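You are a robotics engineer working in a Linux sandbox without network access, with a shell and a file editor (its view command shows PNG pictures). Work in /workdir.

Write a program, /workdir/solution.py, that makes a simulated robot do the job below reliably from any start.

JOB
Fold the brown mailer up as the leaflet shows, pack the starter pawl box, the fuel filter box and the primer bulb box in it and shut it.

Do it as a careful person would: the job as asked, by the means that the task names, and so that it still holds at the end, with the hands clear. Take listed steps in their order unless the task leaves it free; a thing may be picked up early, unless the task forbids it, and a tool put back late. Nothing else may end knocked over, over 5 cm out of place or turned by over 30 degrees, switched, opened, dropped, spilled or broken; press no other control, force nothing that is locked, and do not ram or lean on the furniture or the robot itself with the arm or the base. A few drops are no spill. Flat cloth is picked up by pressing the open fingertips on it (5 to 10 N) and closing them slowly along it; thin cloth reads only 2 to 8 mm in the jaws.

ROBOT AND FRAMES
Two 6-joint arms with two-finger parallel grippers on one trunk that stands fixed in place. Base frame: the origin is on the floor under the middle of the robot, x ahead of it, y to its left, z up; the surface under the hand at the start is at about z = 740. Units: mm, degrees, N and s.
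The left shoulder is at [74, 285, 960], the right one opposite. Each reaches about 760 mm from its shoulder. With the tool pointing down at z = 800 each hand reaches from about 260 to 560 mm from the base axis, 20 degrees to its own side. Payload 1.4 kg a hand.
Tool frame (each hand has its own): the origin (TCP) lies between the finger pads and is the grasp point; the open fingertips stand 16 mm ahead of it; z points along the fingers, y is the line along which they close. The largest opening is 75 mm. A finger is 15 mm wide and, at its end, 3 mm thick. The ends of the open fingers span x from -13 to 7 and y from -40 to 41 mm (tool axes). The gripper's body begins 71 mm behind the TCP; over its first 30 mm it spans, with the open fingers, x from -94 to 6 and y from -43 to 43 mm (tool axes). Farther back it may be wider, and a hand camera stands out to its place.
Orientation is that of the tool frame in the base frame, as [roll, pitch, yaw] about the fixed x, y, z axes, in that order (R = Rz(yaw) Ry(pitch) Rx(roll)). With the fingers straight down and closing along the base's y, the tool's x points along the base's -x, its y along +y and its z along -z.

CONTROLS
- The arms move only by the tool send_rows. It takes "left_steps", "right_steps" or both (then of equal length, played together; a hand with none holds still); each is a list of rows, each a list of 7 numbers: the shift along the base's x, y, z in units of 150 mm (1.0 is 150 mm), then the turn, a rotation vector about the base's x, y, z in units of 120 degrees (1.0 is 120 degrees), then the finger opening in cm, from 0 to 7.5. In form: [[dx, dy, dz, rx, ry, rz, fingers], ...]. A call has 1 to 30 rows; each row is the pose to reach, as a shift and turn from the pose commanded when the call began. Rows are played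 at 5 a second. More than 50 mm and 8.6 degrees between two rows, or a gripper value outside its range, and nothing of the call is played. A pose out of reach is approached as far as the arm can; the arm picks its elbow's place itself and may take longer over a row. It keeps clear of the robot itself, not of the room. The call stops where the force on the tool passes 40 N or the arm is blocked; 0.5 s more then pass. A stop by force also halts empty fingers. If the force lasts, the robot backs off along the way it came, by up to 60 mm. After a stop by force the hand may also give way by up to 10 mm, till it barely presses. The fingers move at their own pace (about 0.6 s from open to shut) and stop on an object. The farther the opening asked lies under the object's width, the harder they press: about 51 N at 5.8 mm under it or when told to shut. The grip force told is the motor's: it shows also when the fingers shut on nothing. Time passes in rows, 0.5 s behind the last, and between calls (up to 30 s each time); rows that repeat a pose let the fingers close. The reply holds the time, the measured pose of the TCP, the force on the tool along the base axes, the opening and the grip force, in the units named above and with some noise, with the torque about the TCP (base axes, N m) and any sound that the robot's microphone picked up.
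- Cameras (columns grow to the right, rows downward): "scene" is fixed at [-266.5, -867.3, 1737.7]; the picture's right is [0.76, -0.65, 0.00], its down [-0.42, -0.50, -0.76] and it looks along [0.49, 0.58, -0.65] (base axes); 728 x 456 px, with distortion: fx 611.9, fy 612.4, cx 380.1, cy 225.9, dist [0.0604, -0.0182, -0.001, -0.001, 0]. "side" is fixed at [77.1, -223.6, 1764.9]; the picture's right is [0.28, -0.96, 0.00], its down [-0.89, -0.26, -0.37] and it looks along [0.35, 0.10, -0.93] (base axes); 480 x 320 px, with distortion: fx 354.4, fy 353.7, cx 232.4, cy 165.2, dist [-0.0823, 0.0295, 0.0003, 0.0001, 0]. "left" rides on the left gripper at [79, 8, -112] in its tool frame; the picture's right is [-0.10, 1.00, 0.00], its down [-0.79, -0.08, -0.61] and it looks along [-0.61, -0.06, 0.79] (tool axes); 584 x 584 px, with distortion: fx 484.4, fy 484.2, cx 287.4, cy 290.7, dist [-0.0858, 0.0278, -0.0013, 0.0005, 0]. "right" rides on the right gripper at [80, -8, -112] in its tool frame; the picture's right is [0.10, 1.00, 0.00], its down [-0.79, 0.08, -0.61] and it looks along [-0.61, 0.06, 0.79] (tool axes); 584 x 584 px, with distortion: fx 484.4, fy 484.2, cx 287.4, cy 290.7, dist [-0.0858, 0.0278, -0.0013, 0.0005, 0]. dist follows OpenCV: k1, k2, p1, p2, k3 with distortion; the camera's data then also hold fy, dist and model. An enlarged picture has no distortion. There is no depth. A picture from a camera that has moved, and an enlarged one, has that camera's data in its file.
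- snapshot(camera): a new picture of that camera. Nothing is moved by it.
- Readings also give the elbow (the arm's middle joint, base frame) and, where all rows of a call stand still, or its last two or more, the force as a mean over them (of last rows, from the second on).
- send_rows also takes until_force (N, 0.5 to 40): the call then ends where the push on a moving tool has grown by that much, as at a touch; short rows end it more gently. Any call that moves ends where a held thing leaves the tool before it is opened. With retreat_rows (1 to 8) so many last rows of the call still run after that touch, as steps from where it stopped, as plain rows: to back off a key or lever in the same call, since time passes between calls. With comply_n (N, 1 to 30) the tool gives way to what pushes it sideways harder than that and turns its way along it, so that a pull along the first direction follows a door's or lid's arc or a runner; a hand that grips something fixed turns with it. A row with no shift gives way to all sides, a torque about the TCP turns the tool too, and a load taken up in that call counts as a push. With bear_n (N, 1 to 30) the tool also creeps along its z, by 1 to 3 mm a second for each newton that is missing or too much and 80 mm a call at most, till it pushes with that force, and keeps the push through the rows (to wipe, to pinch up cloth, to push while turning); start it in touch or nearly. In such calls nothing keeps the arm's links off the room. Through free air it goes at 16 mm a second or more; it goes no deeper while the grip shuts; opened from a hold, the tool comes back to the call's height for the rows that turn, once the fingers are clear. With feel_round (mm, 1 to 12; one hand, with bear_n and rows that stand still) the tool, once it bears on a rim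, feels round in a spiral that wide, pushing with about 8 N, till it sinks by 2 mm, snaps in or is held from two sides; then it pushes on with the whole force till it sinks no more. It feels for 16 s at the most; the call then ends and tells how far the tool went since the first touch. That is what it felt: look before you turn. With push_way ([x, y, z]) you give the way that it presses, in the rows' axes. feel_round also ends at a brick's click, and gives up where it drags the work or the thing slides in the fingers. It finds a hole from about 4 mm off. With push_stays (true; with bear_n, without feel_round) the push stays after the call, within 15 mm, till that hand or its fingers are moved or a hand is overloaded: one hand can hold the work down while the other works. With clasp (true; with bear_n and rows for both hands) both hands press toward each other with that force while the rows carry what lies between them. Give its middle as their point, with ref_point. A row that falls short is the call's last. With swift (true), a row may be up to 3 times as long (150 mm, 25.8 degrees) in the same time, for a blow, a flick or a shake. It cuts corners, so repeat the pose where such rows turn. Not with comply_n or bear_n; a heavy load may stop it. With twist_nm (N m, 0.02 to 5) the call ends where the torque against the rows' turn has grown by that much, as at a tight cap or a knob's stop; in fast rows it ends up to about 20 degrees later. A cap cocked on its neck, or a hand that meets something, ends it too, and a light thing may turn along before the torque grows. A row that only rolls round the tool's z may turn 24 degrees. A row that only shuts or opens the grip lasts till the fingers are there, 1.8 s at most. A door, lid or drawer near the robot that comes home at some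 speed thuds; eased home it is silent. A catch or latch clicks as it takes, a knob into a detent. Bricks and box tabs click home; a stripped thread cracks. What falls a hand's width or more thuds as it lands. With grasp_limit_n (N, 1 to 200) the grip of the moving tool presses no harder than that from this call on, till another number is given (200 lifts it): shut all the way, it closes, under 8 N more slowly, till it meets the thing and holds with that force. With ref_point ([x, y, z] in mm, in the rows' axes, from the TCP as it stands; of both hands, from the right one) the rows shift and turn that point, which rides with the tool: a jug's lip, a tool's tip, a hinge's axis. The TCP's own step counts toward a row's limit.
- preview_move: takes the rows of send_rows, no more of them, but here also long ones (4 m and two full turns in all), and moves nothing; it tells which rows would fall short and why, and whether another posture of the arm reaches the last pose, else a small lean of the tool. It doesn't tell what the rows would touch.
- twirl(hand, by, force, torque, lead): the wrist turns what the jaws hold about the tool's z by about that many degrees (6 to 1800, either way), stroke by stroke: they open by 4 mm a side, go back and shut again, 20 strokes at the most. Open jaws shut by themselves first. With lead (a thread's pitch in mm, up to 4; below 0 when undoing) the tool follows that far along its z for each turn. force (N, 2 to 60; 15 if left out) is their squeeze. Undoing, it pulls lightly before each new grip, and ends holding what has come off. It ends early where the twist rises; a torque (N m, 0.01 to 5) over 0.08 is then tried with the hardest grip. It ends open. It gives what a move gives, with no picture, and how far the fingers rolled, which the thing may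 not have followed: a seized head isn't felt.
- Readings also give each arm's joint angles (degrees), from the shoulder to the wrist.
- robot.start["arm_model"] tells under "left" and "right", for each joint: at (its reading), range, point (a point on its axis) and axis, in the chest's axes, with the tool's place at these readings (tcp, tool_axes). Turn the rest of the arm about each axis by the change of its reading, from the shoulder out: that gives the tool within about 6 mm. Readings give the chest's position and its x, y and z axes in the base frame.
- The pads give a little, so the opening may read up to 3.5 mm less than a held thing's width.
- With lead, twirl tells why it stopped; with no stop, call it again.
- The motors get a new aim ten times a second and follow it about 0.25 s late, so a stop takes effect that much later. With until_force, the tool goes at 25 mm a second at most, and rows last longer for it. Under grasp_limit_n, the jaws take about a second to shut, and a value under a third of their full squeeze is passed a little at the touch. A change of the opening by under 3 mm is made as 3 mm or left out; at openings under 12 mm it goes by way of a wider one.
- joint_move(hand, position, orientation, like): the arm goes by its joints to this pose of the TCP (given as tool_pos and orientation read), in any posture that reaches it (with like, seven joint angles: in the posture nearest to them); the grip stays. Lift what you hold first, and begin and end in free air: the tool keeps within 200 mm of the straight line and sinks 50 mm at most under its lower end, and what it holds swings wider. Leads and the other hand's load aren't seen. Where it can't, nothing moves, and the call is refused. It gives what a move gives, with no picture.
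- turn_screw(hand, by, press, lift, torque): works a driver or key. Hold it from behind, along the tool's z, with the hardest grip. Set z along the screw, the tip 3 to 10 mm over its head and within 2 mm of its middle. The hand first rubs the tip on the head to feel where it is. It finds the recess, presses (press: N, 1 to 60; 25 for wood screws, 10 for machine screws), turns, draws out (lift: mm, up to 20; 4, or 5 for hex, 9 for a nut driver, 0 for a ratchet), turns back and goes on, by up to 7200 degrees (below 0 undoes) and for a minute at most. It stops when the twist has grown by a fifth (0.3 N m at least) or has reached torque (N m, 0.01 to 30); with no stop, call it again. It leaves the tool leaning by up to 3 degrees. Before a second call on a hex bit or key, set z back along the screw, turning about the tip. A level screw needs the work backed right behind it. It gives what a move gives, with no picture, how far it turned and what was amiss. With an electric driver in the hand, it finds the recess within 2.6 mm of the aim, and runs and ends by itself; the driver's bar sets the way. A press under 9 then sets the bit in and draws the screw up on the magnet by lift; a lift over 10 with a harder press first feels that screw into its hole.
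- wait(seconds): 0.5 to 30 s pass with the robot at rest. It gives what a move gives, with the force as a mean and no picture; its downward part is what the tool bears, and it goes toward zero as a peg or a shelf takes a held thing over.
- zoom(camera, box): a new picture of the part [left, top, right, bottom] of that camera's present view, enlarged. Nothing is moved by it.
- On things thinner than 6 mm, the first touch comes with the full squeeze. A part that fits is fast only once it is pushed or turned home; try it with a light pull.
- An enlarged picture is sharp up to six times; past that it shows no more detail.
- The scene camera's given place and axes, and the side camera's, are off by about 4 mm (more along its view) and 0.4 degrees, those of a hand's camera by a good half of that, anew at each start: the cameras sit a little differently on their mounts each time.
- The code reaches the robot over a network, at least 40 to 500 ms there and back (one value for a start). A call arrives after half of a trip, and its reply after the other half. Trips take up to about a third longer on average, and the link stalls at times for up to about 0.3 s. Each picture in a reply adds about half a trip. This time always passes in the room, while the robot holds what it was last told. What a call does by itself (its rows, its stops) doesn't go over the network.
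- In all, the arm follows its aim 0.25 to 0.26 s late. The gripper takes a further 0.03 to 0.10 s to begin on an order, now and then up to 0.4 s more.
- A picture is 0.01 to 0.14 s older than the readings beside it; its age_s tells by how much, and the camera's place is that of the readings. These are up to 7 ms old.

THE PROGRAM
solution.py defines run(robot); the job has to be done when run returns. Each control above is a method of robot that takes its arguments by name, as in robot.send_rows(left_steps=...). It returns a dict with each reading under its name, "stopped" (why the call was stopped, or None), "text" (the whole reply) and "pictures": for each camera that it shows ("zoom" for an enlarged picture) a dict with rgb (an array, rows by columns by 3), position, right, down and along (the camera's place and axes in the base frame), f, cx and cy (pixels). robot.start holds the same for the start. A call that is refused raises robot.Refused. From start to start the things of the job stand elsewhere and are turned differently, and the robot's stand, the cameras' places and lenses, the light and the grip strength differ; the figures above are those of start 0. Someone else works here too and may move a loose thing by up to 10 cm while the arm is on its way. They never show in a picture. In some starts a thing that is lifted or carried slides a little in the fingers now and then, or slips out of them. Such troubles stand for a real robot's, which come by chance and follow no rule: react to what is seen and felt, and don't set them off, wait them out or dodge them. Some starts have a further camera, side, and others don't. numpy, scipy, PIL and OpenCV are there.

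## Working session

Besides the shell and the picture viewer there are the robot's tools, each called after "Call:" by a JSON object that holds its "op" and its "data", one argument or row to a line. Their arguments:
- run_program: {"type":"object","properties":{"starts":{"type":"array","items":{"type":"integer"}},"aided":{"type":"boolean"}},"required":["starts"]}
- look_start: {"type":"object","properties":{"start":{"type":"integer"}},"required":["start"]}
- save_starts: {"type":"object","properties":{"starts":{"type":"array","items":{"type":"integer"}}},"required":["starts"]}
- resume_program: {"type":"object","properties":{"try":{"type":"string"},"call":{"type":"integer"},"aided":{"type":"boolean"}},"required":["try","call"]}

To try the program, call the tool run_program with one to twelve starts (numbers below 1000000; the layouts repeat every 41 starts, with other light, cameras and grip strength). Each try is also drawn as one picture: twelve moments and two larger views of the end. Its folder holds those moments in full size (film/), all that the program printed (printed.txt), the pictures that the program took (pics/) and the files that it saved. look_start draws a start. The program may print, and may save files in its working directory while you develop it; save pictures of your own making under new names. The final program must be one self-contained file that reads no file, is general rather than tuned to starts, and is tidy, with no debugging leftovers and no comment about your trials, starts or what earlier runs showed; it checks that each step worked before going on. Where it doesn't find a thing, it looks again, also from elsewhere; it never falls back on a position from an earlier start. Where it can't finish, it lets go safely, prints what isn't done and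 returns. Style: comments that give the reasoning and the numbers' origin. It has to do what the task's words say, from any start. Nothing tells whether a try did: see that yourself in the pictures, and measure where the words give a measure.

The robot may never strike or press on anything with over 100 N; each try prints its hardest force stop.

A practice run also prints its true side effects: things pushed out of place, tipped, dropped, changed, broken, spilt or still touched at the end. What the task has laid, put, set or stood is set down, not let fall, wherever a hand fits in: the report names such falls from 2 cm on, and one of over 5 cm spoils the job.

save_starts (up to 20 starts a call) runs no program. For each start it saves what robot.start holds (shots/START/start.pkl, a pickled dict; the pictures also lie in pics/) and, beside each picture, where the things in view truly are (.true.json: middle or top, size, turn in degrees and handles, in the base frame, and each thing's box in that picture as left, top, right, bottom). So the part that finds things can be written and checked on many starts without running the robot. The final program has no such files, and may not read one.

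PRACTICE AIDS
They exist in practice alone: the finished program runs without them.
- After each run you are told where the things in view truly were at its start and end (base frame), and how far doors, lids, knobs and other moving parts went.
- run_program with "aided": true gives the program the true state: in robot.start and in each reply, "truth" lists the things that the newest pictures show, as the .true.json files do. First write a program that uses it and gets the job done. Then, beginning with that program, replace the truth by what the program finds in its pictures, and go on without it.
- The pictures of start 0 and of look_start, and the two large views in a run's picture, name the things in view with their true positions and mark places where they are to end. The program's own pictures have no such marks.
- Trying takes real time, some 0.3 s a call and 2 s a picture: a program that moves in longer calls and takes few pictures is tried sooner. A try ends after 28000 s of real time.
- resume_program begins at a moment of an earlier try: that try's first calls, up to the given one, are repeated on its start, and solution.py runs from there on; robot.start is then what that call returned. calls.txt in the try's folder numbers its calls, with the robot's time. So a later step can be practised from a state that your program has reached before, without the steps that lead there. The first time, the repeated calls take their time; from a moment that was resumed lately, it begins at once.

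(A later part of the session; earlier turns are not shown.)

```bash
cd /workdir && cat src/a_geo.py src/b_rig.py
```

```text
import cv2
import numpy as np
from scipy.optimize import least_squares
from scipy.spatial import cKDTree
from scipy.spatial.transform import Rotation

BENCH = 740.0
UP = np.array([0.0, 0.0, 1.0])
BACKWARD = np.array([-1.0, 0.0, 0.0])
HANDS = ("left", "right")


class Trouble(Exception):
    """A step did not work and could not be put right."""


# ---------------------------------------------------------------- geometry

def unit(v):
    v = np.asarray(v, float)
    return v / np.linalg.norm(v)


def turn(axis, degrees):
    return Rotation.from_rotvec(unit(axis) * np.radians(degrees)).as_matrix()


def rotvec(R):
    return Rotation.from_matrix(R).as_rotvec()


def sind(a):
    return np.sin(np.radians(a))


def cosd(a):
    return np.cos(np.radians(a))


def wrap(a, period=360.0):
    return (a + period / 2) % period - period / 2


def cross(a, b):
    return np.array([a[1] * b[2] - a[2] * b[1], a[2] * b[0] - a[0] * b[2], a[0] * b[1] - a[1] * b[0]])


def tool_axes(z, x=None, y=None):
    """Tool orientation with the fingers along z and its x (or y) as near to the given one as can be."""
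    z = unit(z)
    if x is None:
        x = cross(y, z)
    x = unit(np.asarray(x, float) - np.dot(x, z) * z)
    return np.stack([x, cross(z, x), z], 1)


# ---------------------------------------------------------------- one arm

# Link lengths from robot.start["arm_model"]. Poses are those of the fingertips' middle, 16 mm ahead of the TCP.
SHOULDER_OUT, UPPER_ARM, FOREARM, FOREARM_DROP, WRIST, TIP_ALONG, TIP_ASIDE = 20, 264, 245, 60, 74, 182.3, 44
TIP_AHEAD = 16.0


def mount_point(side):
    return np.array([60.0, 300.0 * side, 960.0])


def chain(side, q):
    """Fingertip pose, joint points and joint axes for six joint angles in radians."""
    out = np.array([np.cos(q[0]), np.sin(q[0]), 0])
    across = np.array([-out[1], out[0], 0])

    def ray(a):
        return np.sin(a) * out + np.cos(a) * UP

    base = mount_point(side)
    shoulder = base + SHOULDER_OUT * out
    elbow = shoulder + UPPER_ARM * ray(q[1])
    knuckle = elbow + FOREARM * ray(q[1] + q[2]) + FOREARM_DROP * ray(q[1] + q[2] - np.pi / 2)
    link = ray(q[1] + q[2] + q[3])
    wrist = knuckle + WRIST * link
    z = np.cos(q[4]) * link + np.sin(q[4]) * across
    x0 = cross(across, link)
    x = np.cos(q[5]) * x0 + np.sin(q[5]) * cross(z, x0)
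    return (wrist + TIP_ASIDE * x + TIP_ALONG * z, np.stack([x, cross(z, x), z], 1),
            np.array([base, shoulder, elbow, knuckle, wrist, wrist]),
            np.array([UP, across, across, across, -x0, z]))


def inverse(side, P, R):
    """Joint angles (elbow up) for a fingertip pose, or None when it is too far away."""
    w = P - TIP_ASIDE * R[:, 0] - TIP_ALONG * R[:, 2] - mount_point(side)
    swing = np.arctan2(w[1], w[0])
    out = np.array([np.cos(swing), np.sin(swing), 0])
    across = np.array([-out[1], out[0], 0])
    z = R[:, 2]
    pitch = np.arctan2(-z @ out, -z[2])
    link = -np.sin(pitch) * out - np.cos(pitch) * UP
    knuckle = w - WRIST * link
    r, h = knuckle @ out - SHOULDER_OUT, knuckle[2]
    span, fore = np.hypot(r, h), np.hypot(FOREARM, FOREARM_DROP)
    if not 60 < span < UPPER_ARM + fore:
        return None
    lift = np.arctan2(r, h) - np.arccos((UPPER_ARM ** 2 + span ** 2 - fore ** 2) / (2 * UPPER_ARM * span))
    bend = np.arccos((span ** 2 - UPPER_ARM ** 2 - fore ** 2) / (2 * UPPER_ARM * fore)) + np.arctan2(FOREARM_DROP, FOREARM)
    x0 = cross(across, link)
    return np.array([swing, lift, bend, pitch - lift - bend + np.pi, np.arcsin(np.clip(z @ across, -1, 1)),
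                     np.arctan2(cross(x0, R[:, 0]) @ z, x0 @ R[:, 0])])


# Joint ranges from the arm model; the swing is kept to the front and the elbow off its straight end.
LOW = np.radians([-110, -60, 22, -88, -88, -118])
HIGH = np.radians([110, 115, 172, 88, 88, 118])


def margin(q):
    """Degrees left to the nearest joint limit (negative beyond it)."""
    return -90.0 if q is None else float(np.degrees(np.minimum(q - LOW, HIGH - q).min()))


def body_clearance(side, q):
    """Room (mm) left before the robot refuses a pose as too near its own chest plate or column.

    The balls round the hand and the two boxes were fitted to preview_move's answers; they hold to about 7 mm.
    """
    P, R, points, _ = chain(side, q)
    balls = np.array([[90, 10 * side, -139, 48], [-12, 45, -72, 59], [-12, -45, -72, 59], [0, 37, -13, 47], [0, -37, -13, 47]])
    centres, radii = np.vstack([P + balls[:, :3] @ R.T, points[[4, 3]]]), np.r_[balls[:, 3], 69, 82]
    return min((np.linalg.norm(np.maximum(np.maximum(low - centres, centres - high), 0), axis=1) - radii).min()
               for low, high in np.array([[[-200, -416, 814], [130, 416, 840]], [[-200, -40, 0], [5, 40, 2000]]]))


# Balls (x, y, z, radius in the fingertips' frame) that cover a finger and the rest of the hand, measured in pictures.
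FINGER_BALLS = np.array([(0, 2, -5, 6), (-8, 4, -22, 13), (-9, 9, -42, 16), (-34, 9, -50, 14), (-8, 13, -66, 16),
                         (-45, 13, -68, 16), (-80, 13, -73, 17)], float)
HAND_BALLS = np.array([(x, y, -87, 18) for x in (-9, -44, -79) for y in (-27, 27)] + [
    (-44, 0, -125, 31), (-44, 0, -160, 31), (-82, 0, -110, 19), (20, 2, -135, 7), (50, 5, -135, 7), (86, 8, -137, 19)], float)


def arm_balls(side, q, opening):
    """Centres and radii of balls that cover the hand, the wrist with its motor and the forearm."""
    P, R, points, axes = chain(side, q)
    finger = FINGER_BALLS + [0, opening / 2, 0, 0]
    balls = np.vstack([finger, finger * [1, -1, 1, 1], HAND_BALLS * [1, side, 1, 1]])
    wrist = points[4] + np.outer([0, 38, 74], axes[4])
    forearm = np.linspace(points[3], points[2], 6)
    return np.vstack([P + balls[:, :3] @ R.T, wrist, forearm]), np.r_[balls[:, 3], 36, 35, 35, 50, [42] * 5]


def weight_torques(side, q):
    """Rough joint torques (N m) from the links' own weight, which bends the arm a little."""
    P, R, points, axes = chain(side, q)
    masses = ((1.2, (points[1] + points[2]) / 2, 1), (1.0, (points[2] + points[3]) / 2, 2),
              (0.4, points[4], 3), (0.9, P + R @ [-35, 0, -116], 5))
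    torques = np.zeros(6)
    for mass, at, last in masses:
        arm = at - points[:last + 1]
        torques[:last + 1] += 9.81e-3 * mass * (arm[:, 0] * axes[:last + 1, 1] - arm[:, 1] * axes[:last + 1, 0])
    return torques


class ArmModel:
    """Maps the joint readings of one arm to where its fingertips and camera truly are.

    The numbers are: six joint zero errors, a shift and a tilt of the whole arm, six joint flexibilities (degrees
    per N m), and a shift and a turn of the camera on its mount. Their means and spreads were measured by fitting
    this model to hand-camera pictures of the flat blank.
    """

    MEAN = np.array([0, 0, 0, 0, 0, 0, 0, 0, -2, 0, -1.25, 0, .06, .10, .55, .8, .7, 0, 0, 0, 0, 0, 0])
    SPREAD = np.array([1, .7, .7, 3, 3, 4, 8, 6, 4, .3, .3, .001, .03, .04, .15, .25, .4, 2, 2, 1.5, .2, .2, .2])
    PLAY = np.radians([.12, .02, 0, .02, .03, .05])  # gear play: the link trails its motor by this much

    def __init__(self, side, numbers=None):
        self.side = side
        x = self.numbers = self.MEAN.copy() if numbers is None else numbers
        self.zero, self.shift, self.flex = np.radians(x[:6]), x[6:9], np.radians(x[11:17])
        self.tilt = Rotation.from_rotvec(np.radians([x[9], x[10], 0])).as_matrix()
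        self.camera_shift, self.camera_turn = x[17:20], Rotation.from_rotvec(np.radians(x[20:23])).as_matrix()

    def pose(self, q, way=0, torques=None):
        torques = weight_torques(self.side, q) if torques is None else torques
        P, R = chain(self.side, q + self.zero + self.flex * torques - self.PLAY * way)[:2]
        base = mount_point(self.side)
        return base + self.tilt @ (P - base) + self.shift, self.tilt @ R

    def joints(self, P, R):
        base = mount_point(self.side)
        q = inverse(self.side, base + self.tilt.T @ (P - self.shift - base), self.tilt.T @ R)
        return None if q is None else q - self.zero - self.flex * weight_torques(self.side, q - self.zero)


# ---------------------------------------------------------------- moving the arms

# The joints act as springs (N m per radian) behind some friction (the angle by which each trails its aim).
STIFFNESS = np.array([80.0, 80, 80, 10, 10, 10])
FRICTION = np.radians([.23, .7, .45, .45, .45, .33])
OPEN = 75.0


class Step:
    """A point on a hand's way: fingertip place, tool axes, opening, and the force to exert there."""

    def __init__(self, P=None, R=None, opening=None, push=(0, 0, 0), finger=0):
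        self.P, self.push = None if P is None else np.asarray(P, float), np.asarray(push, float)
        self.R, self.opening, self.finger = R, opening, finger


class Arm:
    def __init__(self, name):
        self.name, self.side = name, 1 if name == "left" else -1
        self.model = ArmModel(self.side)
        self.q = self.goal = self.aim = None  # joint angles: as read, as wanted, as commanded
        self.way, self.moved = np.zeros(6), np.zeros(6)
        self.step = None
        self.opening = self.gap = OPEN

    def read(self, reply):
        R = Rotation.from_euler("xyz", reply[self.name + "_orientation"], degrees=True).as_matrix()
        self.read_pose = np.array(reply[self.name + "_tool_pos"]) + TIP_AHEAD * R[:, 2], R
        q = inverse(self.side, *self.read_pose)
        if q is None:
            a = np.array(reply[self.name + "_joint angles"])
            q = np.radians([-self.side * a[0], a[1], a[3], a[4], self.side * (a[5] - 90), -self.side * a[6]])
        if self.q is not None:
            self.moved = np.where(abs(q - self.q) > np.radians(.1), np.sign(q - self.q), self.moved)
        self.q, self.gap = q, reply[self.name + "_opening"]
        self.force = np.array(reply[self.name + "_ft_force"])

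    def pose(self):
        return self.model.pose(self.q, self.moved, weight_torques(self.side, self.q) - self.strain())

    def strain(self):
        """Joint torques beyond friction: what the arm presses with."""
        if self.aim is None:
            return np.zeros(6)
        lag = self.aim - self.q
        return STIFFNESS * (lag - np.clip(lag, -FRICTION, FRICTION))

    def push(self):
        """The force at the fingertips that best explains the strain."""
        P, _, points, axes = chain(self.side, self.q)
        scatter = STIFFNESS * FRICTION
        return np.linalg.lstsq(np.cross(axes, P - points) / 1000 / scatter[:, None], self.strain() / scatter, rcond=None)[0]

    def load(self, q, push):
        """Joint torques that give the fingertips this push."""
        P, _, points, axes = chain(self.side, q)
        return np.cross(axes, P - points) @ push / 1000

    def give(self, way):
        """How many mm the fingertips yield for each newton along this way."""
        torques = self.load(self.q, way)
        return 1000 * torques @ (torques * (1 / STIFFNESS + self.model.flex))

    def command(self, q, push):
        """The aim that brings the joints to q: ahead of it by their friction and by the spring the push needs."""
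        change = q - self.goal
        moving = abs(change) > np.radians(.08)
        self.way = np.where(moving, np.sign(change), self.way)
        self.goal = np.where(moving, q, self.goal)
        give = self.load(q, push) * (1 / STIFFNESS + self.model.flex)
        aim = q + self.way * (FRICTION + ArmModel.PLAY) + give
        return np.clip(aim, LOW + np.radians(.7), HIGH - np.radians(.7))


class Rig:
    """Both arms, moved in true coordinates."""

    def __init__(self, robot):
        self.robot = robot
        self.arms = {name: Arm(name) for name in HANDS}
        self.heard = []
        self.take(robot.start)

    def take(self, reply):
        self.reply = reply
        for arm in self.arms.values():
            arm.read(reply)
        self.heard += [line for line in reply["text"].split("\n") if line.startswith("sound")]

    def jump(self, name, P, R):
        """Go by the joints through free air; this also tells exactly what the arm's aim is."""
        arm = self.arms[name]
        q = arm.model.joints(np.asarray(P, float), R)
        tip, axes = chain(arm.side, q)[:2]
        a = np.degrees(q)
        self.take(self.robot.joint_move(
            hand=name, position=(tip - TIP_AHEAD * axes[:, 2]).tolist(),
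            orientation=Rotation.from_matrix(axes).as_euler("xyz", degrees=True).tolist(),
            like=[-arm.side * a[0], a[1], 0, a[2], a[3], 90 + arm.side * a[4], -arm.side * a[5]]))
        arm.goal, arm.aim, arm.way = q, q, np.zeros(6)
        arm.step = Step(np.asarray(P, float), R, arm.opening)

    def move(self, speed=20.0, pause=0, by_joints=False, **ways):
        """Lead the hands through their steps together, at about `speed` mm a row. Tells whether all was played."""
        options = {k: ways.pop(k) for k in list(ways) if k not in HANDS}
        ways = {name: way if isinstance(way, list) else [way] for name, way in ways.items()}
        rows = {name: [] for name in ways}
        for k in range(max(len(way) for way in ways.values())):
            legs = {name: self.leg(name, way[min(k, len(way) - 1)]) for name, way in ways.items()}
            count = max(self.length(name, *leg, speed, by_joints) for name, leg in legs.items())
            for name, (a, b) in legs.items():
                arm = self.arms[name]
                for f in np.arange(1, count + 1) / count:
                    if by_joints:
                        q = (1 - f) * self.solve(name, a.P, a.R) + f * self.solve(name, b.P, b.R)
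                    else:
                        R = Rotation.from_rotvec(f * rotvec(b.R @ a.R.T)).as_matrix() @ a.R
                        q = self.solve(name, a.P + f * (b.P - a.P), R)
                    rows[name].append((arm.command(q, a.push + f * (b.push - a.push)), b.opening))
                arm.step = b
        return self.play({name: r + r[-1:] * pause for name, r in rows.items()}, **options)

    def leg(self, name, step):
        a = self.arms[name].step
        R = a.R if step.R is None else step.R
        opening = a.opening if step.opening is None else step.opening
        P = a.P if step.P is None else np.asarray(step.P, float) - step.finger * opening / 2 * R[:, 1]
        return a, Step(P, R, opening, step.push)

    def length(self, name, a, b, speed, by_joints):
        far = np.linalg.norm(b.P - a.P) + 2.5 * np.linalg.norm(b.push - a.push)
        angle = np.linalg.norm(rotvec(b.R @ a.R.T))
        if by_joints:
            angle = abs(self.solve(name, a.P, a.R) - self.solve(name, b.P, b.R)).max()
        return int(max(1, np.ceil(far / speed), np.ceil(np.degrees(angle) / min(7, speed / 3))))

    def solve(self, name, P, R):
        q = self.arms[name].model.joints(P, R)
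        if margin(q) < -3:
            raise Trouble(f"the {name} hand cannot reach {np.round(P)}")
        return np.clip(q, LOW + np.radians(1), HIGH - np.radians(1))

    def play(self, rows, **options):
        """Send joint aims as rows, split so that none exceeds the 50 mm and 8.6 degrees allowed."""
        def tcp(name, q):
            P, R = chain(self.arms[name].side, q)[:2]
            return P - TIP_AHEAD * R[:, 2], R

        for name, part in rows.items():
            room = min(body_clearance(self.arms[name].side, q) for q, _ in part)
            if room < 5:
                print("NEAR BODY", name, room)
        fine = {name: [] for name in rows}
        before = {name: self.arms[name].aim for name in rows}
        for k in range(len(next(iter(rows.values())))):
            ends = [(tcp(name, before[name]), tcp(name, rows[name][k][0])) for name in rows]
            count = int(max(max(np.linalg.norm(b[0] - a[0]) / 44, np.linalg.norm(rotvec(b[1] @ a[1].T)) / .13) for a, b in ends)) + 1
            for name in rows:
                q, opening = rows[name][k]
                fine[name] += [(before[name] + (q - before[name]) * i / count, opening) for i in range(1, count + 1)]
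                before[name] = q
        for first in range(0, len(next(iter(fine.values()))), 30):
            steps = {}
            for name, part in fine.items():
                arm, part = self.arms[name], part[first:first + 30]
                P0, R0 = tcp(name, arm.aim)
                poses = [(*tcp(name, q), opening) for q, opening in part]
                steps[name + "_steps"] = [[*((P - P0) / 150).tolist(), *(np.degrees(rotvec(R @ R0.T)) / 120).tolist(), float(opening) / 10]
                                          for P, R, opening in poses]
                arm.aim, arm.opening = part[-1]
            self.take(self.robot.send_rows(**steps, **options))
            if self.reply["stopped"] or "out of reach" in self.reply["text"]:
                self.lost_track(HANDS if self.reply["stopped"] else fine)
                return False
        return True

    def lost_track(self, names):
        """After a stop the aim is where the arm stands."""
        print("STOP", self.reply["stopped"], [l for l in self.reply["text"].split("\n") if "reach" in l])
        for name in names:
            arm = self.arms[name]
            arm.goal, arm.aim, arm.way = arm.q, arm.q, np.zeros(6)
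            arm.step = Step(*arm.pose(), arm.opening)

    def miss(self, name):
        """How far the fingertips are from where they were sent."""
        arm = self.arms[name]
        return arm.pose()[0] - arm.step.P

    def settle(self, *names, within=1.5, tries=4):
        """In free air: nudge the joints until the fingertips are where they were sent.

        Friction scatters, so a nudge starts out too weak and grows only for a joint that has not got there.
        """
        effort = {name: np.zeros(6) for name in names}
        for _ in range(tries):
            rows = {}
            for name in names:
                arm = self.arms[name]
                if np.linalg.norm(self.miss(name)) < within:
                    continue
                arm.goal = self.solve(name, arm.step.P, arm.step.R)
                error = arm.goal + ArmModel.PLAY * arm.moved - arm.q
                way = np.sign(error) * (abs(error) > np.radians([.1, .1, .1, .15, .15, .3]))
                arm.way = effort[name] = way * np.where(way * effort[name] > 0, abs(effort[name]) + .3, .75)
                rows[name] = [(np.where(way == 0, arm.q, arm.goal + arm.way * (FRICTION + ArmModel.PLAY)), arm.opening)]
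            if not rows:
                return
            self.play(rows)
```

```bash
cd /workdir && cat src/c_card.py src/d_cam.py
```

```text
# ---------------------------------------------------------------- the mailer's shape

# Mailer frame: origin under the middle of the floor panel, u to the right, v to the back, z up. Outlines and creases
# were measured in pictures of the flat blank. Each entry: parent, a point of the crease, the way the panel extends
# from it, and its outline.
THICK = 3.0
MID = THICK / 2


def mirrored(half):
    return half + [(-u, v) for u, v in half[::-1] if u]


def panel_table():
    table = {
        "floor": (None, (0, 0), (0, 0), [(98.3, -56.6), (98.3, 56.6), (-98.3, 56.6), (-98.3, -56.6)]),
        "front": ("floor", (0, -56.5), (0, -1), mirrored([(0, -108.5), (5.3, -110), (9.2, -113.8), (10.7, -119.2), (95.1, -119.2), (95.1, -56.6)])),
        "back": ("floor", (0, 56.5), (0, 1), mirrored([(95.1, 56.6), (95.1, 119.6)])),
        "lid": ("back", (0, 119.6), (0, 1), mirrored([(87.6, 119.6), (87.6, 229.2)])),
        "tuck": ("lid", (0, 229.2), (0, 1), mirrored([(82.5, 229.2), (82.5, 264.2), (81.2, 272.2), (76.3, 279.4), (68.8, 284.1), (61.3, 285.5)])),
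    }
    for s, tag in ((1, "R"), (-1, "L")):
        def add(name, parent, crease, outline):
            points = [(s * u, v) for u, v in outline]
            table[name + tag] = (parent, (s * crease, 0), (s, 0), points if s > 0 else points[::-1])

        ear = [(95.1, 59.8), (143.3, 59.8), (146.8, 63.6), (146.8, 101.2), (122.2, 115.2), (95.1, 117.5)]
        inner = [(168.2, -53.4), (228.7, -50.7), (228.7, -40.5), (231.4, -38.6), (231.4, -20.4), (228.7, -18.6)]
        add("outer", "floor", 98.3, [(98.3, -56.8), (103.3, -57.7), (161.2, -57.7), (161.2, 57.7), (103.3, 57.7), (98.3, 56.8)])
        add("top", "outer" + tag, 161.2, [(161.2, -53.7), (168.2, -53.4), (168.2, 53.4), (161.2, 53.7)])
        add("inner", "top" + tag, 168.2, inner + [(u, -v) for u, v in inner[::-1]])
        add("backear", "back", 94.9, ear)
        add("frontear", "front", 94.9, [(u, -v) for u, v in ear[::-1]])
        add("wing", "lid", 87.0, [(87.6, 122.2), (95.3, 123.3), (105.3, 127.7), (114.5, 134.2), (123.1, 142.8), (132, 154.4),
                                  (140.8, 168.7), (140.8, 203.2), (87.6, 222.2)])
    return table


def panel_points(outline, spacing):
    """Points along a panel's border and all over it, on its middle plane."""
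    outline = np.array(outline, np.float32)
    border = [np.linspace(a, b, int(np.linalg.norm(b - a) / spacing) + 2) for a, b in zip(outline, np.roll(outline, -1, 0))]
    grid = np.mgrid[-235:235:spacing, -120:290:spacing].reshape(2, -1).T
    points = np.vstack(border + [p for p in grid if cv2.pointPolygonTest(outline, tuple(map(float, p)), False) > 0])
    return np.c_[points, np.full(len(points), MID)]


PANELS = panel_table()
PANEL_POINTS = {name: panel_points(panel[3], 8) for name, panel in PANELS.items()}


class Mailer:
    """Where the mailer lies and how far each crease is bent."""

    def __init__(self, x, y, yaw, angles=None):
        self.x, self.y, self.yaw = x, y, yaw
        self.angles = dict.fromkeys(PANELS, 0.0) | (angles or {})
        self.axes = turn(UP, yaw)

    def at(self, u, v, z=0.0):
        return np.array([self.x, self.y, BENCH]) + self.axes @ [u, v, z]

    def way(self, u, v, z=0.0):
        return self.axes @ [u, v, z]

    def local(self, P):
        return (np.asarray(P, float) - self.at(0, 0)) @ self.axes

    def frames(self):
        """For each panel the turn and shift that take its flat (u, v, z) to the room."""
        out = {}
        for name, (parent, crease, outward, _) in PANELS.items():
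            if parent is None:
                out[name] = self.axes, self.at(0, 0)
                continue
            R, t = out[parent]
            bend = turn([outward[1], -outward[0], 0], self.angles[name])
            pivot = np.array([*crease, MID])
            out[name] = R @ bend, t + R @ (pivot - bend @ pivot)
        return out

    def points(self):
        return np.vstack([PANEL_POINTS[name] @ R.T + shift for name, (R, shift) in self.frames().items()])


# ---------------------------------------------------------------- cameras

class View:
    """One picture with its camera."""

    def __init__(self, picture):
        self.rgb = picture["rgb"]
        self.K = np.array([[picture["f"], 0, picture["cx"]], [0, picture.get("fy", picture["f"]), picture["cy"]], [0, 0, 1.0]])
        self.dist = np.array(picture.get("dist", [0] * 5), float)
        U, _, Vt = np.linalg.svd(np.array([picture["right"], picture["down"], picture["along"]], float).T)
        self.C, self.R = np.array(picture["position"], float), U @ Vt
        self.smooth = cv2.GaussianBlur(self.rgb.astype(np.float32), (0, 0), 0.8)
        self.hidden = np.zeros(self.rgb.shape[:2], bool)

    def project(self, X):
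        c = (np.asarray(X, float) - self.C) @ self.R
        depth = np.maximum(c[..., 2], 1.0)
        x, y = c[..., 0] / depth, c[..., 1] / depth
        k1, k2, p1, p2, k3 = self.dist
        r2 = np.minimum(x * x + y * y, 1.5)
        gain = 1 + r2 * (k1 + r2 * (k2 + r2 * k3))
        x, y = x * gain + 2 * p1 * x * y + p2 * (r2 + 2 * x * x), y * gain + p1 * (r2 + 2 * y * y) + 2 * p2 * x * y
        return np.stack([self.K[0, 0] * x + self.K[0, 2], self.K[1, 1] * y + self.K[1, 2]], -1)

    def rays(self, pixels):
        """Viewing directions in the camera's own axes."""
        flat = cv2.undistortPointsIter(np.asarray(pixels, float).reshape(-1, 1, 2), self.K, self.dist, None, None, (3, 20, 1e-6))
        return np.c_[flat.reshape(-1, 2), np.ones(len(flat))]

    def hide_own_fingers(self, P, R, opening):
        mask = np.zeros(self.hidden.shape, np.uint8)
        for s in (-1, 1):
            corners = [(x, s * (opening / 2 + y), z) for x, thick, z in ((6, 3, 0), (-4, 3, 0), (7, 28, -72), (-60, 20, -72)) for y in (0, thick)]
            cv2.fillConvexPoly(mask, cv2.convexHull(self.project(P + np.array(corners) @ R.T).astype(np.int32)), 1)
        mask[int(.76 * len(mask)):] = 1  # the fingers' rail
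        self.hidden |= cv2.dilate(mask, np.ones((17, 17), np.uint8)) > 0


def card_outline(view):
    """Sub-pixel points on the border of the brown card, with their outward normals."""
    f = view.smooth
    warmth = f[..., 0] - f[..., 2]
    chroma = warmth / (f.sum(2) + 30)
    likely = (chroma > 0.12) & (f[..., 0] > 70) & ~view.hidden
    if likely.sum() < 200:
        return np.zeros((0, 2)), np.zeros((0, 2))
    level = np.median(warmth[likely])
    card = ((chroma > 0.6 * np.median(chroma[likely])) & (warmth > 0.4 * level)).astype(np.uint8)
    loops = [c[:, 0] for c in cv2.findContours(card, cv2.RETR_LIST, cv2.CHAIN_APPROX_NONE)[0] if len(c) > 15]
    if not loops:
        return np.zeros((0, 2)), np.zeros((0, 2))
    x, y = np.vstack(loops).T
    soft = cv2.GaussianBlur(warmth, (0, 0), 1.0)
    slope = np.c_[cv2.Sobel(soft, cv2.CV_32F, 1, 0)[y, x], cv2.Sobel(soft, cv2.CV_32F, 0, 1)[y, x]] / 8
    steep = np.linalg.norm(slope, axis=1)
    height, width = warmth.shape
    keep = (steep > level * 0.06) & (x > 4) & (y > 4) & (x < width - 5) & (y < height - 5) & ~view.hidden[y, x]
    pixels, normals = np.c_[x, y][keep].astype(np.float32), -slope[keep] / steep[keep, None]
    if not keep.any():
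        return pixels, normals
    offsets = np.arange(-3, 3.01, 0.5, dtype=np.float32)
    probe = pixels[:, None] + offsets[None, :, None] * normals[:, None]
    fall = np.maximum(-np.diff(cv2.remap(f[..., 0], probe[..., 0], probe[..., 1], cv2.INTER_LINEAR)), 0) ** 3 + 1e-6
    return pixels + ((fall @ (offsets[:-1] + .25)) / fall.sum(1))[:, None] * normals, normals


def flat_border():
    """Points and outward normals all round the flat blank and its four slots."""
    shapes = [np.array(p[3], np.float32) for p in PANELS.values()]
    slots = [np.array([(88.9, 17.9), (88.9, 41.4), (93.5, 41.4), (93.5, 17.9)], np.float32)[::su * sv] * np.float32([su, sv])
             for su in (1, -1) for sv in (1, -1)]
    points, normals = [], []
    for k, loop in enumerate(shapes + slots):
        for a, b in zip(loop, np.roll(loop, -1, 0)):
            count = max(1, int(np.linalg.norm(b - a) * 2))
            normal = unit([b[1] - a[1], a[0] - b[0]])
            for p in a + (np.arange(count)[:, None] + .5) / count * (b - a):
                beyond = tuple(map(float, p + 0.7 * normal))
                if k >= len(shapes) or all(cv2.pointPolygonTest(s, beyond, False) < 0 for s in shapes):
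                    points.append(p)
                    normals.append(normal)
    return np.array(points), np.array(normals)


BORDER, BORDER_NORMALS = flat_border()
BORDER_TREE = cKDTree(np.hstack([BORDER, 6 * BORDER_NORMALS]))
AHEAD = np.array([0, 0, 150.0])  # a camera's place is expressed at this point before it, where the fingers work


def camera_over_blank(view, mailer, spread=(15, 5)):
    """Pose of the camera in the flat blank's frame, from the blank's outline; None if it does not fit."""
    pixels, normals = card_outline(view)
    if len(pixels) < 100:
        return None
    rays, beside = view.rays(pixels), view.rays(pixels + np.c_[-normals[:, 1], normals[:, 0]])
    C0, R0 = mailer.local(view.C), mailer.axes.T @ view.R
    prior = np.diag(np.repeat([spread[0], np.radians(spread[1])], 3) ** -2.0)

    def pose(x):
        R = Rotation.from_rotvec(x[3:]).as_matrix() @ R0
        return C0 + (R0 - R) @ AHEAD + x[:3], R

    def on_card(x, r):
        C, R = pose(x)
        d = r @ R.T
        depth = (THICK - C[2]) / np.minimum(d[:, 2], -1e-3)
        return C[:2] + depth[:, None] * d[:, :2], depth

    x = np.zeros(6)
    typical = np.median(on_card(x, rays)[1])
    grain = max(1.0, typical / view.K[0, 0] / .6)
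    for scale in (25, 15, 10, 6, 4, 2, 1, .6, .5, .5):
        scale = max(scale, grain / 2)
        a, depth = on_card(x, rays)
        along = on_card(x, beside)[0] - a
        outward = np.c_[-along[:, 1], along[:, 0]] / np.linalg.norm(along, axis=1)[:, None]
        i = BORDER_TREE.query(np.hstack([a, 6 * outward]))[1]
        ok = (depth < 3 * typical) & ((outward * BORDER_NORMALS[i]).sum(1) > .7) & (np.linalg.norm(a - BORDER[i], axis=1) < 3 * scale + 1)
        if ok.sum() < 60:
            return None
        i, near = i[ok], min(typical, 200 * grain) / depth[ok]

        def gaps(x):
            return ((on_card(x, rays[ok])[0] - BORDER[i]) * BORDER_NORMALS[i]).sum(1) * near

        e = gaps(x)
        weight = 1 / np.hypot(scale, e) / 3
        J = np.stack([(gaps(x + 1e-5 * d) - e) / 1e-5 for d in np.eye(6)], 1) * weight[:, None]
        information = J.T @ J + prior
        x = x - np.linalg.solve(information, J.T @ (e * weight) + prior @ x)
    close = abs(e) < grain
    if close.sum() < 200 or np.sqrt(np.mean(np.minimum(abs(e) / grain, 1) ** 2)) > .42:
        return None
    return (*pose(x), np.linalg.inv(information))


def fingertip_rays(view, P, R, opening):
    """Viewing directions of the two open fingers' points, dark against the card; None where they don't stand out."""
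    brightness = view.smooth.max(2)
    found = []
    for s in (-1, 1):
        x0, y0 = (view.project(P + R @ [5, s * (opening / 2 + 1.6), 0]) - [30, 28]).astype(int)
        window = brightness[y0:y0 + 70, x0:x0 + 60]
        light, dark = np.median(window[:12]), np.percentile(window[45:], 10)
        if light < 1.7 * dark or window[:12].min() < 0.75 * light:
            return None
        _, labels, stats, _ = cv2.connectedComponentsWithStats((window < (light + dark) / 2).astype(np.uint8))
        finger = labels == 1 + stats[1:, 4].argmax()
        top = np.flatnonzero(finger.sum(1) >= 3)[0]
        if top > 55:
            return None
        found.append([x0 + np.flatnonzero(finger[top + 2]).mean(), y0 + top])
    return view.rays(found)


class Sample:
    """One calibration picture: the arm's readings and what its camera saw."""

    def __init__(self, arm, view, fit, tips):
        P, R = chain(arm.side, arm.q)[:2]
        self.name, self.q, self.way, self.torques = arm.name, arm.q, arm.moved, weight_torques(arm.side, arm.q)
        self.mount = R.T @ (view.C - P), R.T @ view.R
        self.C, self.R, covariance = fit
        # what the model cannot explain: about 0.7 mm and 0.2 degrees
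        self.whiten = np.linalg.inv(np.linalg.cholesky(covariance + np.diag(np.repeat([.7, np.radians(.2)], 3) ** 2)))
        self.tips, self.opening = tips, arm.gap


def camera_pose(model, q, way, mount, torques=None):
    P, R = model.pose(q, way, torques)
    return P + R @ (mount[0] + model.camera_shift), R @ model.camera_turn @ mount[1]


def calibrate(arms, samples, mailer, spread=(6, 6, .6)):
    """Fit both arms' models and the blank's place to the samples. Gives the blank and each sample's misfit."""
    n = len(ArmModel.MEAN)

    def unpack(x):
        models = {name: ArmModel(arms[name].side, ArmModel.MEAN + ArmModel.SPREAD * x[k * n:k * n + n]) for k, name in enumerate(HANDS)}
        return models, Mailer(*(np.array([mailer.x, mailer.y, mailer.yaw]) + x[-3:] * spread))

    def misfits(x):
        models, blank = unpack(x)
        out = []
        for s in samples:
            model = models[s.name]
            C, R = camera_pose(model, s.q, s.way, s.mount, s.torques)
            R = blank.axes.T @ R
            pose = s.whiten @ np.r_[blank.local(C) - s.C + (R - s.R) @ AHEAD, rotvec(R @ s.R.T)]
            tips = np.zeros(4)
            if s.tips is not None:
                points = np.array([[5.7, side * (s.opening / 2 + 1.6), 0] for side in (-1, 1)])
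                seen = (points - s.mount[0] - model.camera_shift) @ model.camera_turn @ s.mount[1]
                tips = (seen[:, :2] - seen[:, 2:] * s.tips[:, :2]).ravel() / .8
            out.append(np.r_[pose, tips])
        return np.array(out)

    start = np.r_[np.concatenate([(arms[name].model.numbers - ArmModel.MEAN) / ArmModel.SPREAD for name in HANDS]), 0, 0, 0]
    x = least_squares(lambda x: np.r_[misfits(x).ravel(), x], start, loss="soft_l1", f_scale=2, ftol=1e-3).x
    models, blank = unpack(x)
    for name in HANDS:
        arms[name].model = models[name]
    return blank, np.linalg.norm(misfits(x)[:, :6], axis=1)
```

```bash
cd /workdir && cat src/f_job.py src/g_fold.py
```

```text
# ---------------------------------------------------------------- the job

POKE = 4.0  # the opening for pushing: nearly shut, but with no squeeze that could nip the card
TOUCH = 5.0  # from the middle of the fingertips to the middle plane of a panel that they push


def leaning(way, degrees, camera):
    """Tool axes for a hand that leans from its fingertips toward `way`, with its camera on the side `camera`."""
    return tool_axes(-cosd(degrees) * UP - sind(degrees) * unit(way), x=camera)


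class Crease:
    """A panel's crease. Places are given by how far out from it they are and how far above the parent's outer face."""

    def __init__(self, mailer, panel, aside=0.0):
        parent, point, outward, _ = PANELS[panel]
        R, shift = mailer.frames()[parent]
        self.out, self.up, self.along = R @ [*outward, 0], R[:, 2], R @ [abs(outward[1]), abs(outward[0]), 0]
        self.origin = shift + R @ [*point, 0] + aside * self.along

    def leaning(self, degrees):
        """Tool axes for a hand that leans outward, square to the crease, with its camera toward the robot."""
        return leaning(self.out, degrees, self.along * np.sign(self.along @ BACKWARD))

    def at(self, out, up):
        return self.origin + self.way(out, up)

    def way(self, out, up):
        return out * self.out + up * self.up

    def polar(self, radius, angle, behind=0.0):
        """A point on the panel when bent by `angle`, or `behind` its middle plane on the outer side."""
        return self.at(0, MID) + self.turned(radius, behind, angle)

    def turned(self, radial, behind, angle):
        return self.way(radial * cosd(angle) + behind * sind(angle), radial * sind(angle) - behind * cosd(angle))

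    def angle_at(self, P, behind=0.0):
        """How far the panel is bent when it touches P."""
        d = P - self.at(0, MID)
        out, up = d @ self.out, d @ self.up
        return wrap(np.degrees(np.arctan2(up, out) + np.arcsin(behind / max(np.hypot(out, up), 10))) - 90) + 90


class Job:
    def __init__(self, robot):
        self.rig = Rig(robot)
        self.mailer = None
        self.samples, self.boxes = [], {}

    def rest(self, name):
        side = self.rig.arms[name].side
        return Step([250, 430 * side, BENCH + 200], leaning([-1, 0, 0], 10, [-1, -.3 * side, 0]), OPEN)

    def park(self, *names):
        for name in names:
            self.travel(name, self.rest(name))

    def room(self, name, opening):
        """A function that tells how much room (mm) the arm has at given joint angles."""
        arm, other = self.rig.arms[name], self.rig.arms["left" if name == "right" else "right"]
        things = cKDTree(np.vstack([self.mailer.points()] + [box.points() for box in self.boxes.values()]))
        others, sizes = map(np.concatenate, zip(*(arm_balls(other.side, q, other.gap) for q in (other.q, other.aim))))

        def room(q):
            centres, radii = arm_balls(arm.side, q + arm.model.zero, opening)
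            centres = centres + arm.model.pose(q)[0] - chain(arm.side, q + arm.model.zero)[0]
            apart = np.linalg.norm(centres[:, None] - others, axis=2) - sizes - 15
            free = np.minimum(np.minimum(things.query(centres)[0], centres[:, 2] - BENCH), apart.min(1))
            return min((free - radii).min(), body_clearance(arm.side, q) + 5)
        return room

    def travel(self, name, step):
        """Go through free air to `step`, by the shortest of a few routes that keeps clear of everything known."""
        arm = self.rig.arms[name]
        ends = self.rig.leg(name, step)
        room = self.room(name, max(end.opening for end in ends))
        first, last = (self.rig.solve(name, end.P, end.R) for end in ends)

        def detours(end):
            steps = [Step(end.P + shift, end.R, end.opening) for up in (0, 45, 100, 170)
                     for shift in ([0, 0, up], [-60, 0, up], [0, 90 * arm.side, up], [-90, 120 * arm.side, up])]
            return [(s, q) for s in steps for q in [arm.model.joints(s.P, s.R)] if margin(q) > 0]

        def least(a, b, enough=20.0):
            """The least room on a leg; near the route's ends no more is asked than they have themselves."""
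            count = int(np.degrees(abs(b - a).max()) / 4) + 2
            return min(min(room(q), enough) - min(enough, *(r + 1.5 * np.degrees(abs(q - end).max()) for r, end in tight))
                       for q in np.linspace(a, b, count))

        tight = [(room(q), q) for q in (first, last)]
        starts, goals = ([(s, q, least(q, end)) for s, q in detours(e)] for e, end in zip(ends, (first, last)))
        routes = sorted(((a, b) for a in starts for b in goals), key=lambda r: np.abs(np.diff([first, r[0][1], r[1][1], last], axis=0)).max(1).sum()
                        + 1e-4 * np.linalg.norm([r[0][0].P - ends[0].P, r[1][0].P - ends[1].P]))
        best = -np.inf, [ends[1]]
        for a, b in routes:
            score = min(a[2], b[2])
            if score > best[0]:
                score = min(score, least(a[1], b[1]))
                best = max(best, (score, [s for s, end in zip((a[0], b[0]), ends) if any(s.P != end.P)] + [ends[1]]), key=lambda r: r[0])
            if best[0] > -2:
                break
        self.log('travel', name, best[0], len(best[1]), [r for r, q in tight])
        self.rig.move(**{name: best[1]}, by_joints=True, speed=40)

    def hand_view(self, name):
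        arm = self.rig.arms[name]
        view = View(self.rig.robot.snapshot(camera=name)["pictures"][name])
        view.hide_own_fingers(*arm.read_pose, arm.gap)
        return view

    def survey_poses(self, name, count):
        """Hand poses that look at the flat blank and differ as much as can be in their joint angles."""
        arm, m = self.rig.arms[name], self.mailer
        random = np.random.default_rng(0)
        found = []
        for _ in range(4000):
            P = m.at(random.uniform(-200, 200), random.uniform(-150, 230), random.uniform(55, 150))
            heading = np.radians(random.uniform(-120, 120) - 30 * arm.side)
            R = tool_axes([random.uniform(-.2, 1), -arm.side * random.uniform(-.3, 1.3), -1], x=[-np.cos(heading), -np.sin(heading), 0])
            camera, sight = P + R @ [80, 0, -128], R @ [-.61, 0, .79]
            body = P + np.array([[-94, 43, -87], [-94, -43, -87], [105, 0, -128], [-44, 0, -200]]) @ R.T
            if sight[2] > -.7 or body[:, 0].min() < 200 or body[:, 2].min() < BENCH + 80 or np.linalg.norm((body - m.at(0, 0))[:, :2], axis=1).max() > 300:
                continue
            seen = ((np.c_[BORDER, np.zeros(len(BORDER))][::20] - m.local(camera)) @ m.axes.T) @ np.stack([R @ [-.79, 0, -.61], R[:, 1], sight], 1)
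            seen = seen[:, :2] / seen[:, 2:]
            seen = seen[(seen[:, 0] > -.55) & (seen[:, 0] < -.08) & (abs(seen[:, 1]) < .55)]
            q = arm.model.joints(P, R)
            if len(seen) >= 22 and seen.std(0).min() > .09 and margin(q) > 5 and (P[1] - m.y) * arm.side > -80:
                found.append((q, Step(P, R, OPEN)))
            if len(found) == 80:
                break
        joints = np.array([q for q, _ in found]) / np.radians([20, 20, 25, 30, 25, 70])
        chosen = [int(np.linalg.norm(joints - joints.mean(0), axis=1).argmin())]
        while len(chosen) < min(count, len(found)):
            chosen.append(int(np.linalg.norm(joints[:, None] - joints[chosen], axis=2).min(1).argmax()))
        return [found[i][1] for i in sorted(chosen, key=lambda i: joints[i, 5])]

    def survey(self, spread=(6, 6, .6)):
        """Look at the flat blank from many hand poses and learn from it where the hands truly are."""
        for name in HANDS:
            arm = self.rig.arms[name]
            for step in self.survey_poses(name, 8):
                self.rig.move(**{name: step}, by_joints=True, speed=35, pause=1)
                view = self.hand_view(name)
                fit = camera_over_blank(view, self.mailer)
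                if fit is not None:
                    self.samples.append(Sample(arm, view, fit, fingertip_rays(view, *arm.read_pose, arm.gap)))
            self.park(name)
        self.mailer, misfit = calibrate(self.rig.arms, self.samples, self.mailer, spread)
        print("survey", [s.name[0] for s in self.samples], misfit)

    def best_axes(self, name, places, choices):
        """Of several tool orientations, the one that keeps the arm farthest from its limits at all the places."""
        model = self.rig.arms[name].model
        return max(choices, key=lambda R: min(margin(model.joints(P, R)) for P in places))

    # ------------------------------------------------------------ basic moves on the card

    def approach(self, name, P, R, opening, height=60.0, finger=0):
        """Come over P through free air and down to just above it."""
        self.travel(name, Step(P + height * UP, R, opening, finger=finger))
        self.rig.move(**{name: Step(P + 10 * UP, finger=finger)})
        self.rig.settle(name)

    def hold(self, name, P, R, push, opening=POKE, height=90.0):
        """Come down on P and keep pressing there, so that the mailer stays put."""
        self.approach(name, P, R, opening, height)
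        self.rig.move(**{name: [Step(P), Step(P, push=push)]}, speed=12, pause=1)

    def crack(self, name, crease, radius, top, squeeze, lift):
        """Bend a flat flap up by friction, so that it keeps a gap to the bench. Tells the angle it got to.

        One finger stands on the bench and presses its pad against the flap's cut edge. The pad must be nearly
        upright to meet the 3 mm edge at its foot; a lean of 4 degrees just keeps the other finger off the card.
        """
        rig, arm = self.rig, self.rig.arms[name]
        R = crease.leaning(4)
        outer = np.sign(R[:, 1] @ crease.out)
        self.approach(name, crease.at(radius + 12, 0), R, 70, 40, outer)
        rig.move(**{name: [Step(crease.at(radius + 12, 0), push=-3 * UP, finger=outer),
                           Step(crease.at(radius, 0), push=crease.way(-squeeze, -4), finger=outer)]}, speed=8, pause=1)
        self.note('edge', name)
        best = 0.0
        for angle in np.arange(5, top + 25, 5):
            rig.move(**{name: Step(crease.polar(radius, angle, 1), push=crease.turned(-squeeze, -lift * min(1, .17 + angle / 15), angle), finger=outer)}, speed=10)
            P, R = arm.pose()
            tip = P + outer * arm.gap / 2 * R[:, 1]
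            reached, held = crease.angle_at(tip, 1), np.linalg.norm(tip - crease.at(0, MID)) > radius - 14
            self.note(f'crack {angle} {reached:.0f} r{np.linalg.norm(tip - crease.at(0, MID)):.1f}', name)
            best = max(best, reached) if held else best
            if reached > top or not held:
                break
        if held:
            rig.move(**{name: [Step(crease.polar(radius, reached, 1), finger=outer), Step(crease.polar(radius + 20, reached), finger=outer)]})
        else:
            rig.move(**{name: [Step(tip + 25 * UP, finger=outer), Step(crease.at(radius + 12, (tip - crease.origin) @ UP + 30), finger=outer)]})
        return best

    def get_under(self, name, crease, radius, depth, top, squeeze, lift):
        """Bring the shut fingertips `depth` under a flap that lies on the bench."""
        rig = self.rig
        for attempt in range(4):
            if self.crack(name, crease, radius, top, squeeze, lift) < top - 6 and attempt % 2 == 0:
                continue
            rig.move(**{name: [Step(crease.at(radius + 24, 50), crease.leaning(52), 0), Step(crease.at(radius + 17, 12))]})
            rig.move(**{name: [Step(crease.at(radius + 15, 2), push=-2 * UP), Step(crease.at(radius - depth, 2), push=crease.way(-3, -2))]}, speed=10)
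            self.note('under', name)
            if rig.miss(name) @ crease.out < depth - 1:
                return
            rig.move(**{name: [Step(crease.at(radius + 15, 3)), Step(crease.at(radius + 20, 40))]})
        raise Trouble("a flap could not be lifted off the bench")

    def sweep(self, name, crease, path, moment, most=14.0):
        """Push a panel round its crease. `path` lists radius, angle and tool axes.

        The arm is soft, so each step is sent with the force that the last one turned out to need.
        """
        rig, arm = self.rig, self.rig.arms[name]
        for radius, angle, R in path:
            normal = crease.turned(0, -1, angle)
            rig.move(**{name: Step(crease.polar(radius, angle, TOUCH), R, push=moment / radius * normal)}, speed=14)
            lag = -rig.miss(name) @ normal
            self.note(f'sweep {radius:.0f} {angle:.0f} M{moment:.0f} lag {lag:.1f} at {crease.angle_at(arm.pose()[0], TOUCH):.0f}', name)
            moment = np.clip(moment + .7 * lag / arm.give(normal) * radius, 0, most * radius)
        return crease.angle_at(arm.pose()[0], TOUCH)

    def pinch_pose(self, mailer, aside, camera):
        """Fingertips astride the standing front wall, 28 mm down from its top."""
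        crease = Crease(mailer, "front", aside)
        angle = mailer.angles["front"]
        return crease.polar(35, angle), leaning(crease.out, 90 - angle, camera * crease.along)

    def carry(self, goal):
        """Take the mailer by its front wall and slide it toward `goal`, as far as one hold allows."""
        rig, m = self.rig, self.mailer
        change = np.array([goal.x - m.x, goal.y - m.y, wrap(goal.yaw - m.yaw)])
        stages = [Mailer(*([m.x, m.y, m.yaw] + f * change), m.angles) for f in np.linspace(0, 1, 11)]

        def merit(choice):
            arm, room = rig.arms[choice[0]], []
            for stage in stages:
                q = arm.model.joints(*self.pinch_pose(stage, *choice[1:]))
                if margin(q) < 6 or body_clearance(arm.side, q) < 12 or (stage.at(0, -1) - stage.at(0, 0))[1] * arm.side < -.75:
                    break
                room.append(margin(q))
            return len(room), min(room, default=0)

        choice = max(((name, aside, camera) for name in HANDS for aside in (-45, 45) for camera in (-1, 1)), key=merit)
        name, count = choice[0], merit(choice)[0]
        poses = [self.pinch_pose(stage, *choice[1:]) for stage in stages[:count]]
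        P, R = poses[0]
        self.travel(name, Step(P + 50 * UP, R, 40))
        rig.move(**{name: Step(P)})
        rig.settle(name)
        rig.move(**{name: Step(opening=0)}, grasp_limit_n=25, pause=4)
        self.note(f'pinched {choice} {count}', name)
        rig.move(**{name: [Step(P + 3 * UP, R) for P, R in poses]}, speed=18)
        rig.settle(name)
        self.note('carried', name)
        self.mailer = stages[count - 1]
        rig.move(**{name: Step(opening=30)}, pause=1)
        rig.move(**{name: Step(poses[-1][0] + 70 * UP)})
        self.park(name)
        return count == len(stages)

    def hold_floor(self, name, push=15.0):
        """Press on the floor between the standing walls; leaning toward the robot keeps the hand off the lid."""
        m, side = self.mailer, self.rig.arms[name].side
        self.hold(name, m.at(-52 * side, -22, 4), leaning(m.way(0, -1), 17, m.way(0, -1)), -push * UP, height=100)

    def lift_off(self, name):
        P = self.rig.arms[name].step.P
        self.rig.move(**{name: [Step(P), Step(P + 100 * UP)]})

    def side_axes(self, name, lean, forward):
        """Tool axes that lean out to the hand's own side of the mailer, turned by `forward` toward its front."""
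        m, s = self.mailer, -self.rig.arms[name].side
        return leaning(m.way(s * cosd(forward), -sind(forward)), lean, m.way(-s * sind(forward), -cosd(forward)))

    def fold_ear(self, name, wall):
        """Push an ear round until it lies against its wall; it springs back to about a right angle."""
        rig, m = self.rig, self.mailer
        ear = wall + "ear" + ("R" if name == "right" else "L")
        crease = Crease(m, ear, 86.5 if wall == "back" else -86.5)
        lean, forward = (50, [10, 20, 55]) if wall == "back" else (40, [0, 5, 10])
        path = [Step(crease.polar(36, a, 8), self.side_axes(name, lean, np.interp(a, [0, 70, 165], forward)), push=crease.turned(0, -f, a))
                for a, f in ((-15, 0), (10, 2), (35, 3), (60, 2.5), (85, 2), (110, 2), (135, 2), (155, 2.5), (172, 4))]
        start = crease.at(40, -34)
        self.travel(name, Step(start + 45 * crease.out, path[0].R, 0))
        rig.move(**{name: Step(start)})
        self.note('start', name)
        for step in path:
            rig.move(**{name: step}, speed=12)
            self.note(f'{ear} {crease.angle_at(rig.arms[name].pose()[0], 8):.0f}', name)
        rig.move(**{name: [Step(crease.polar(40, 160, 8)), Step(crease.polar(40, 150, 8) + 50 * UP), Step(m.at(-rig.arms[name].side * 170, -20, 110))]})
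        self.note('done', name)
```

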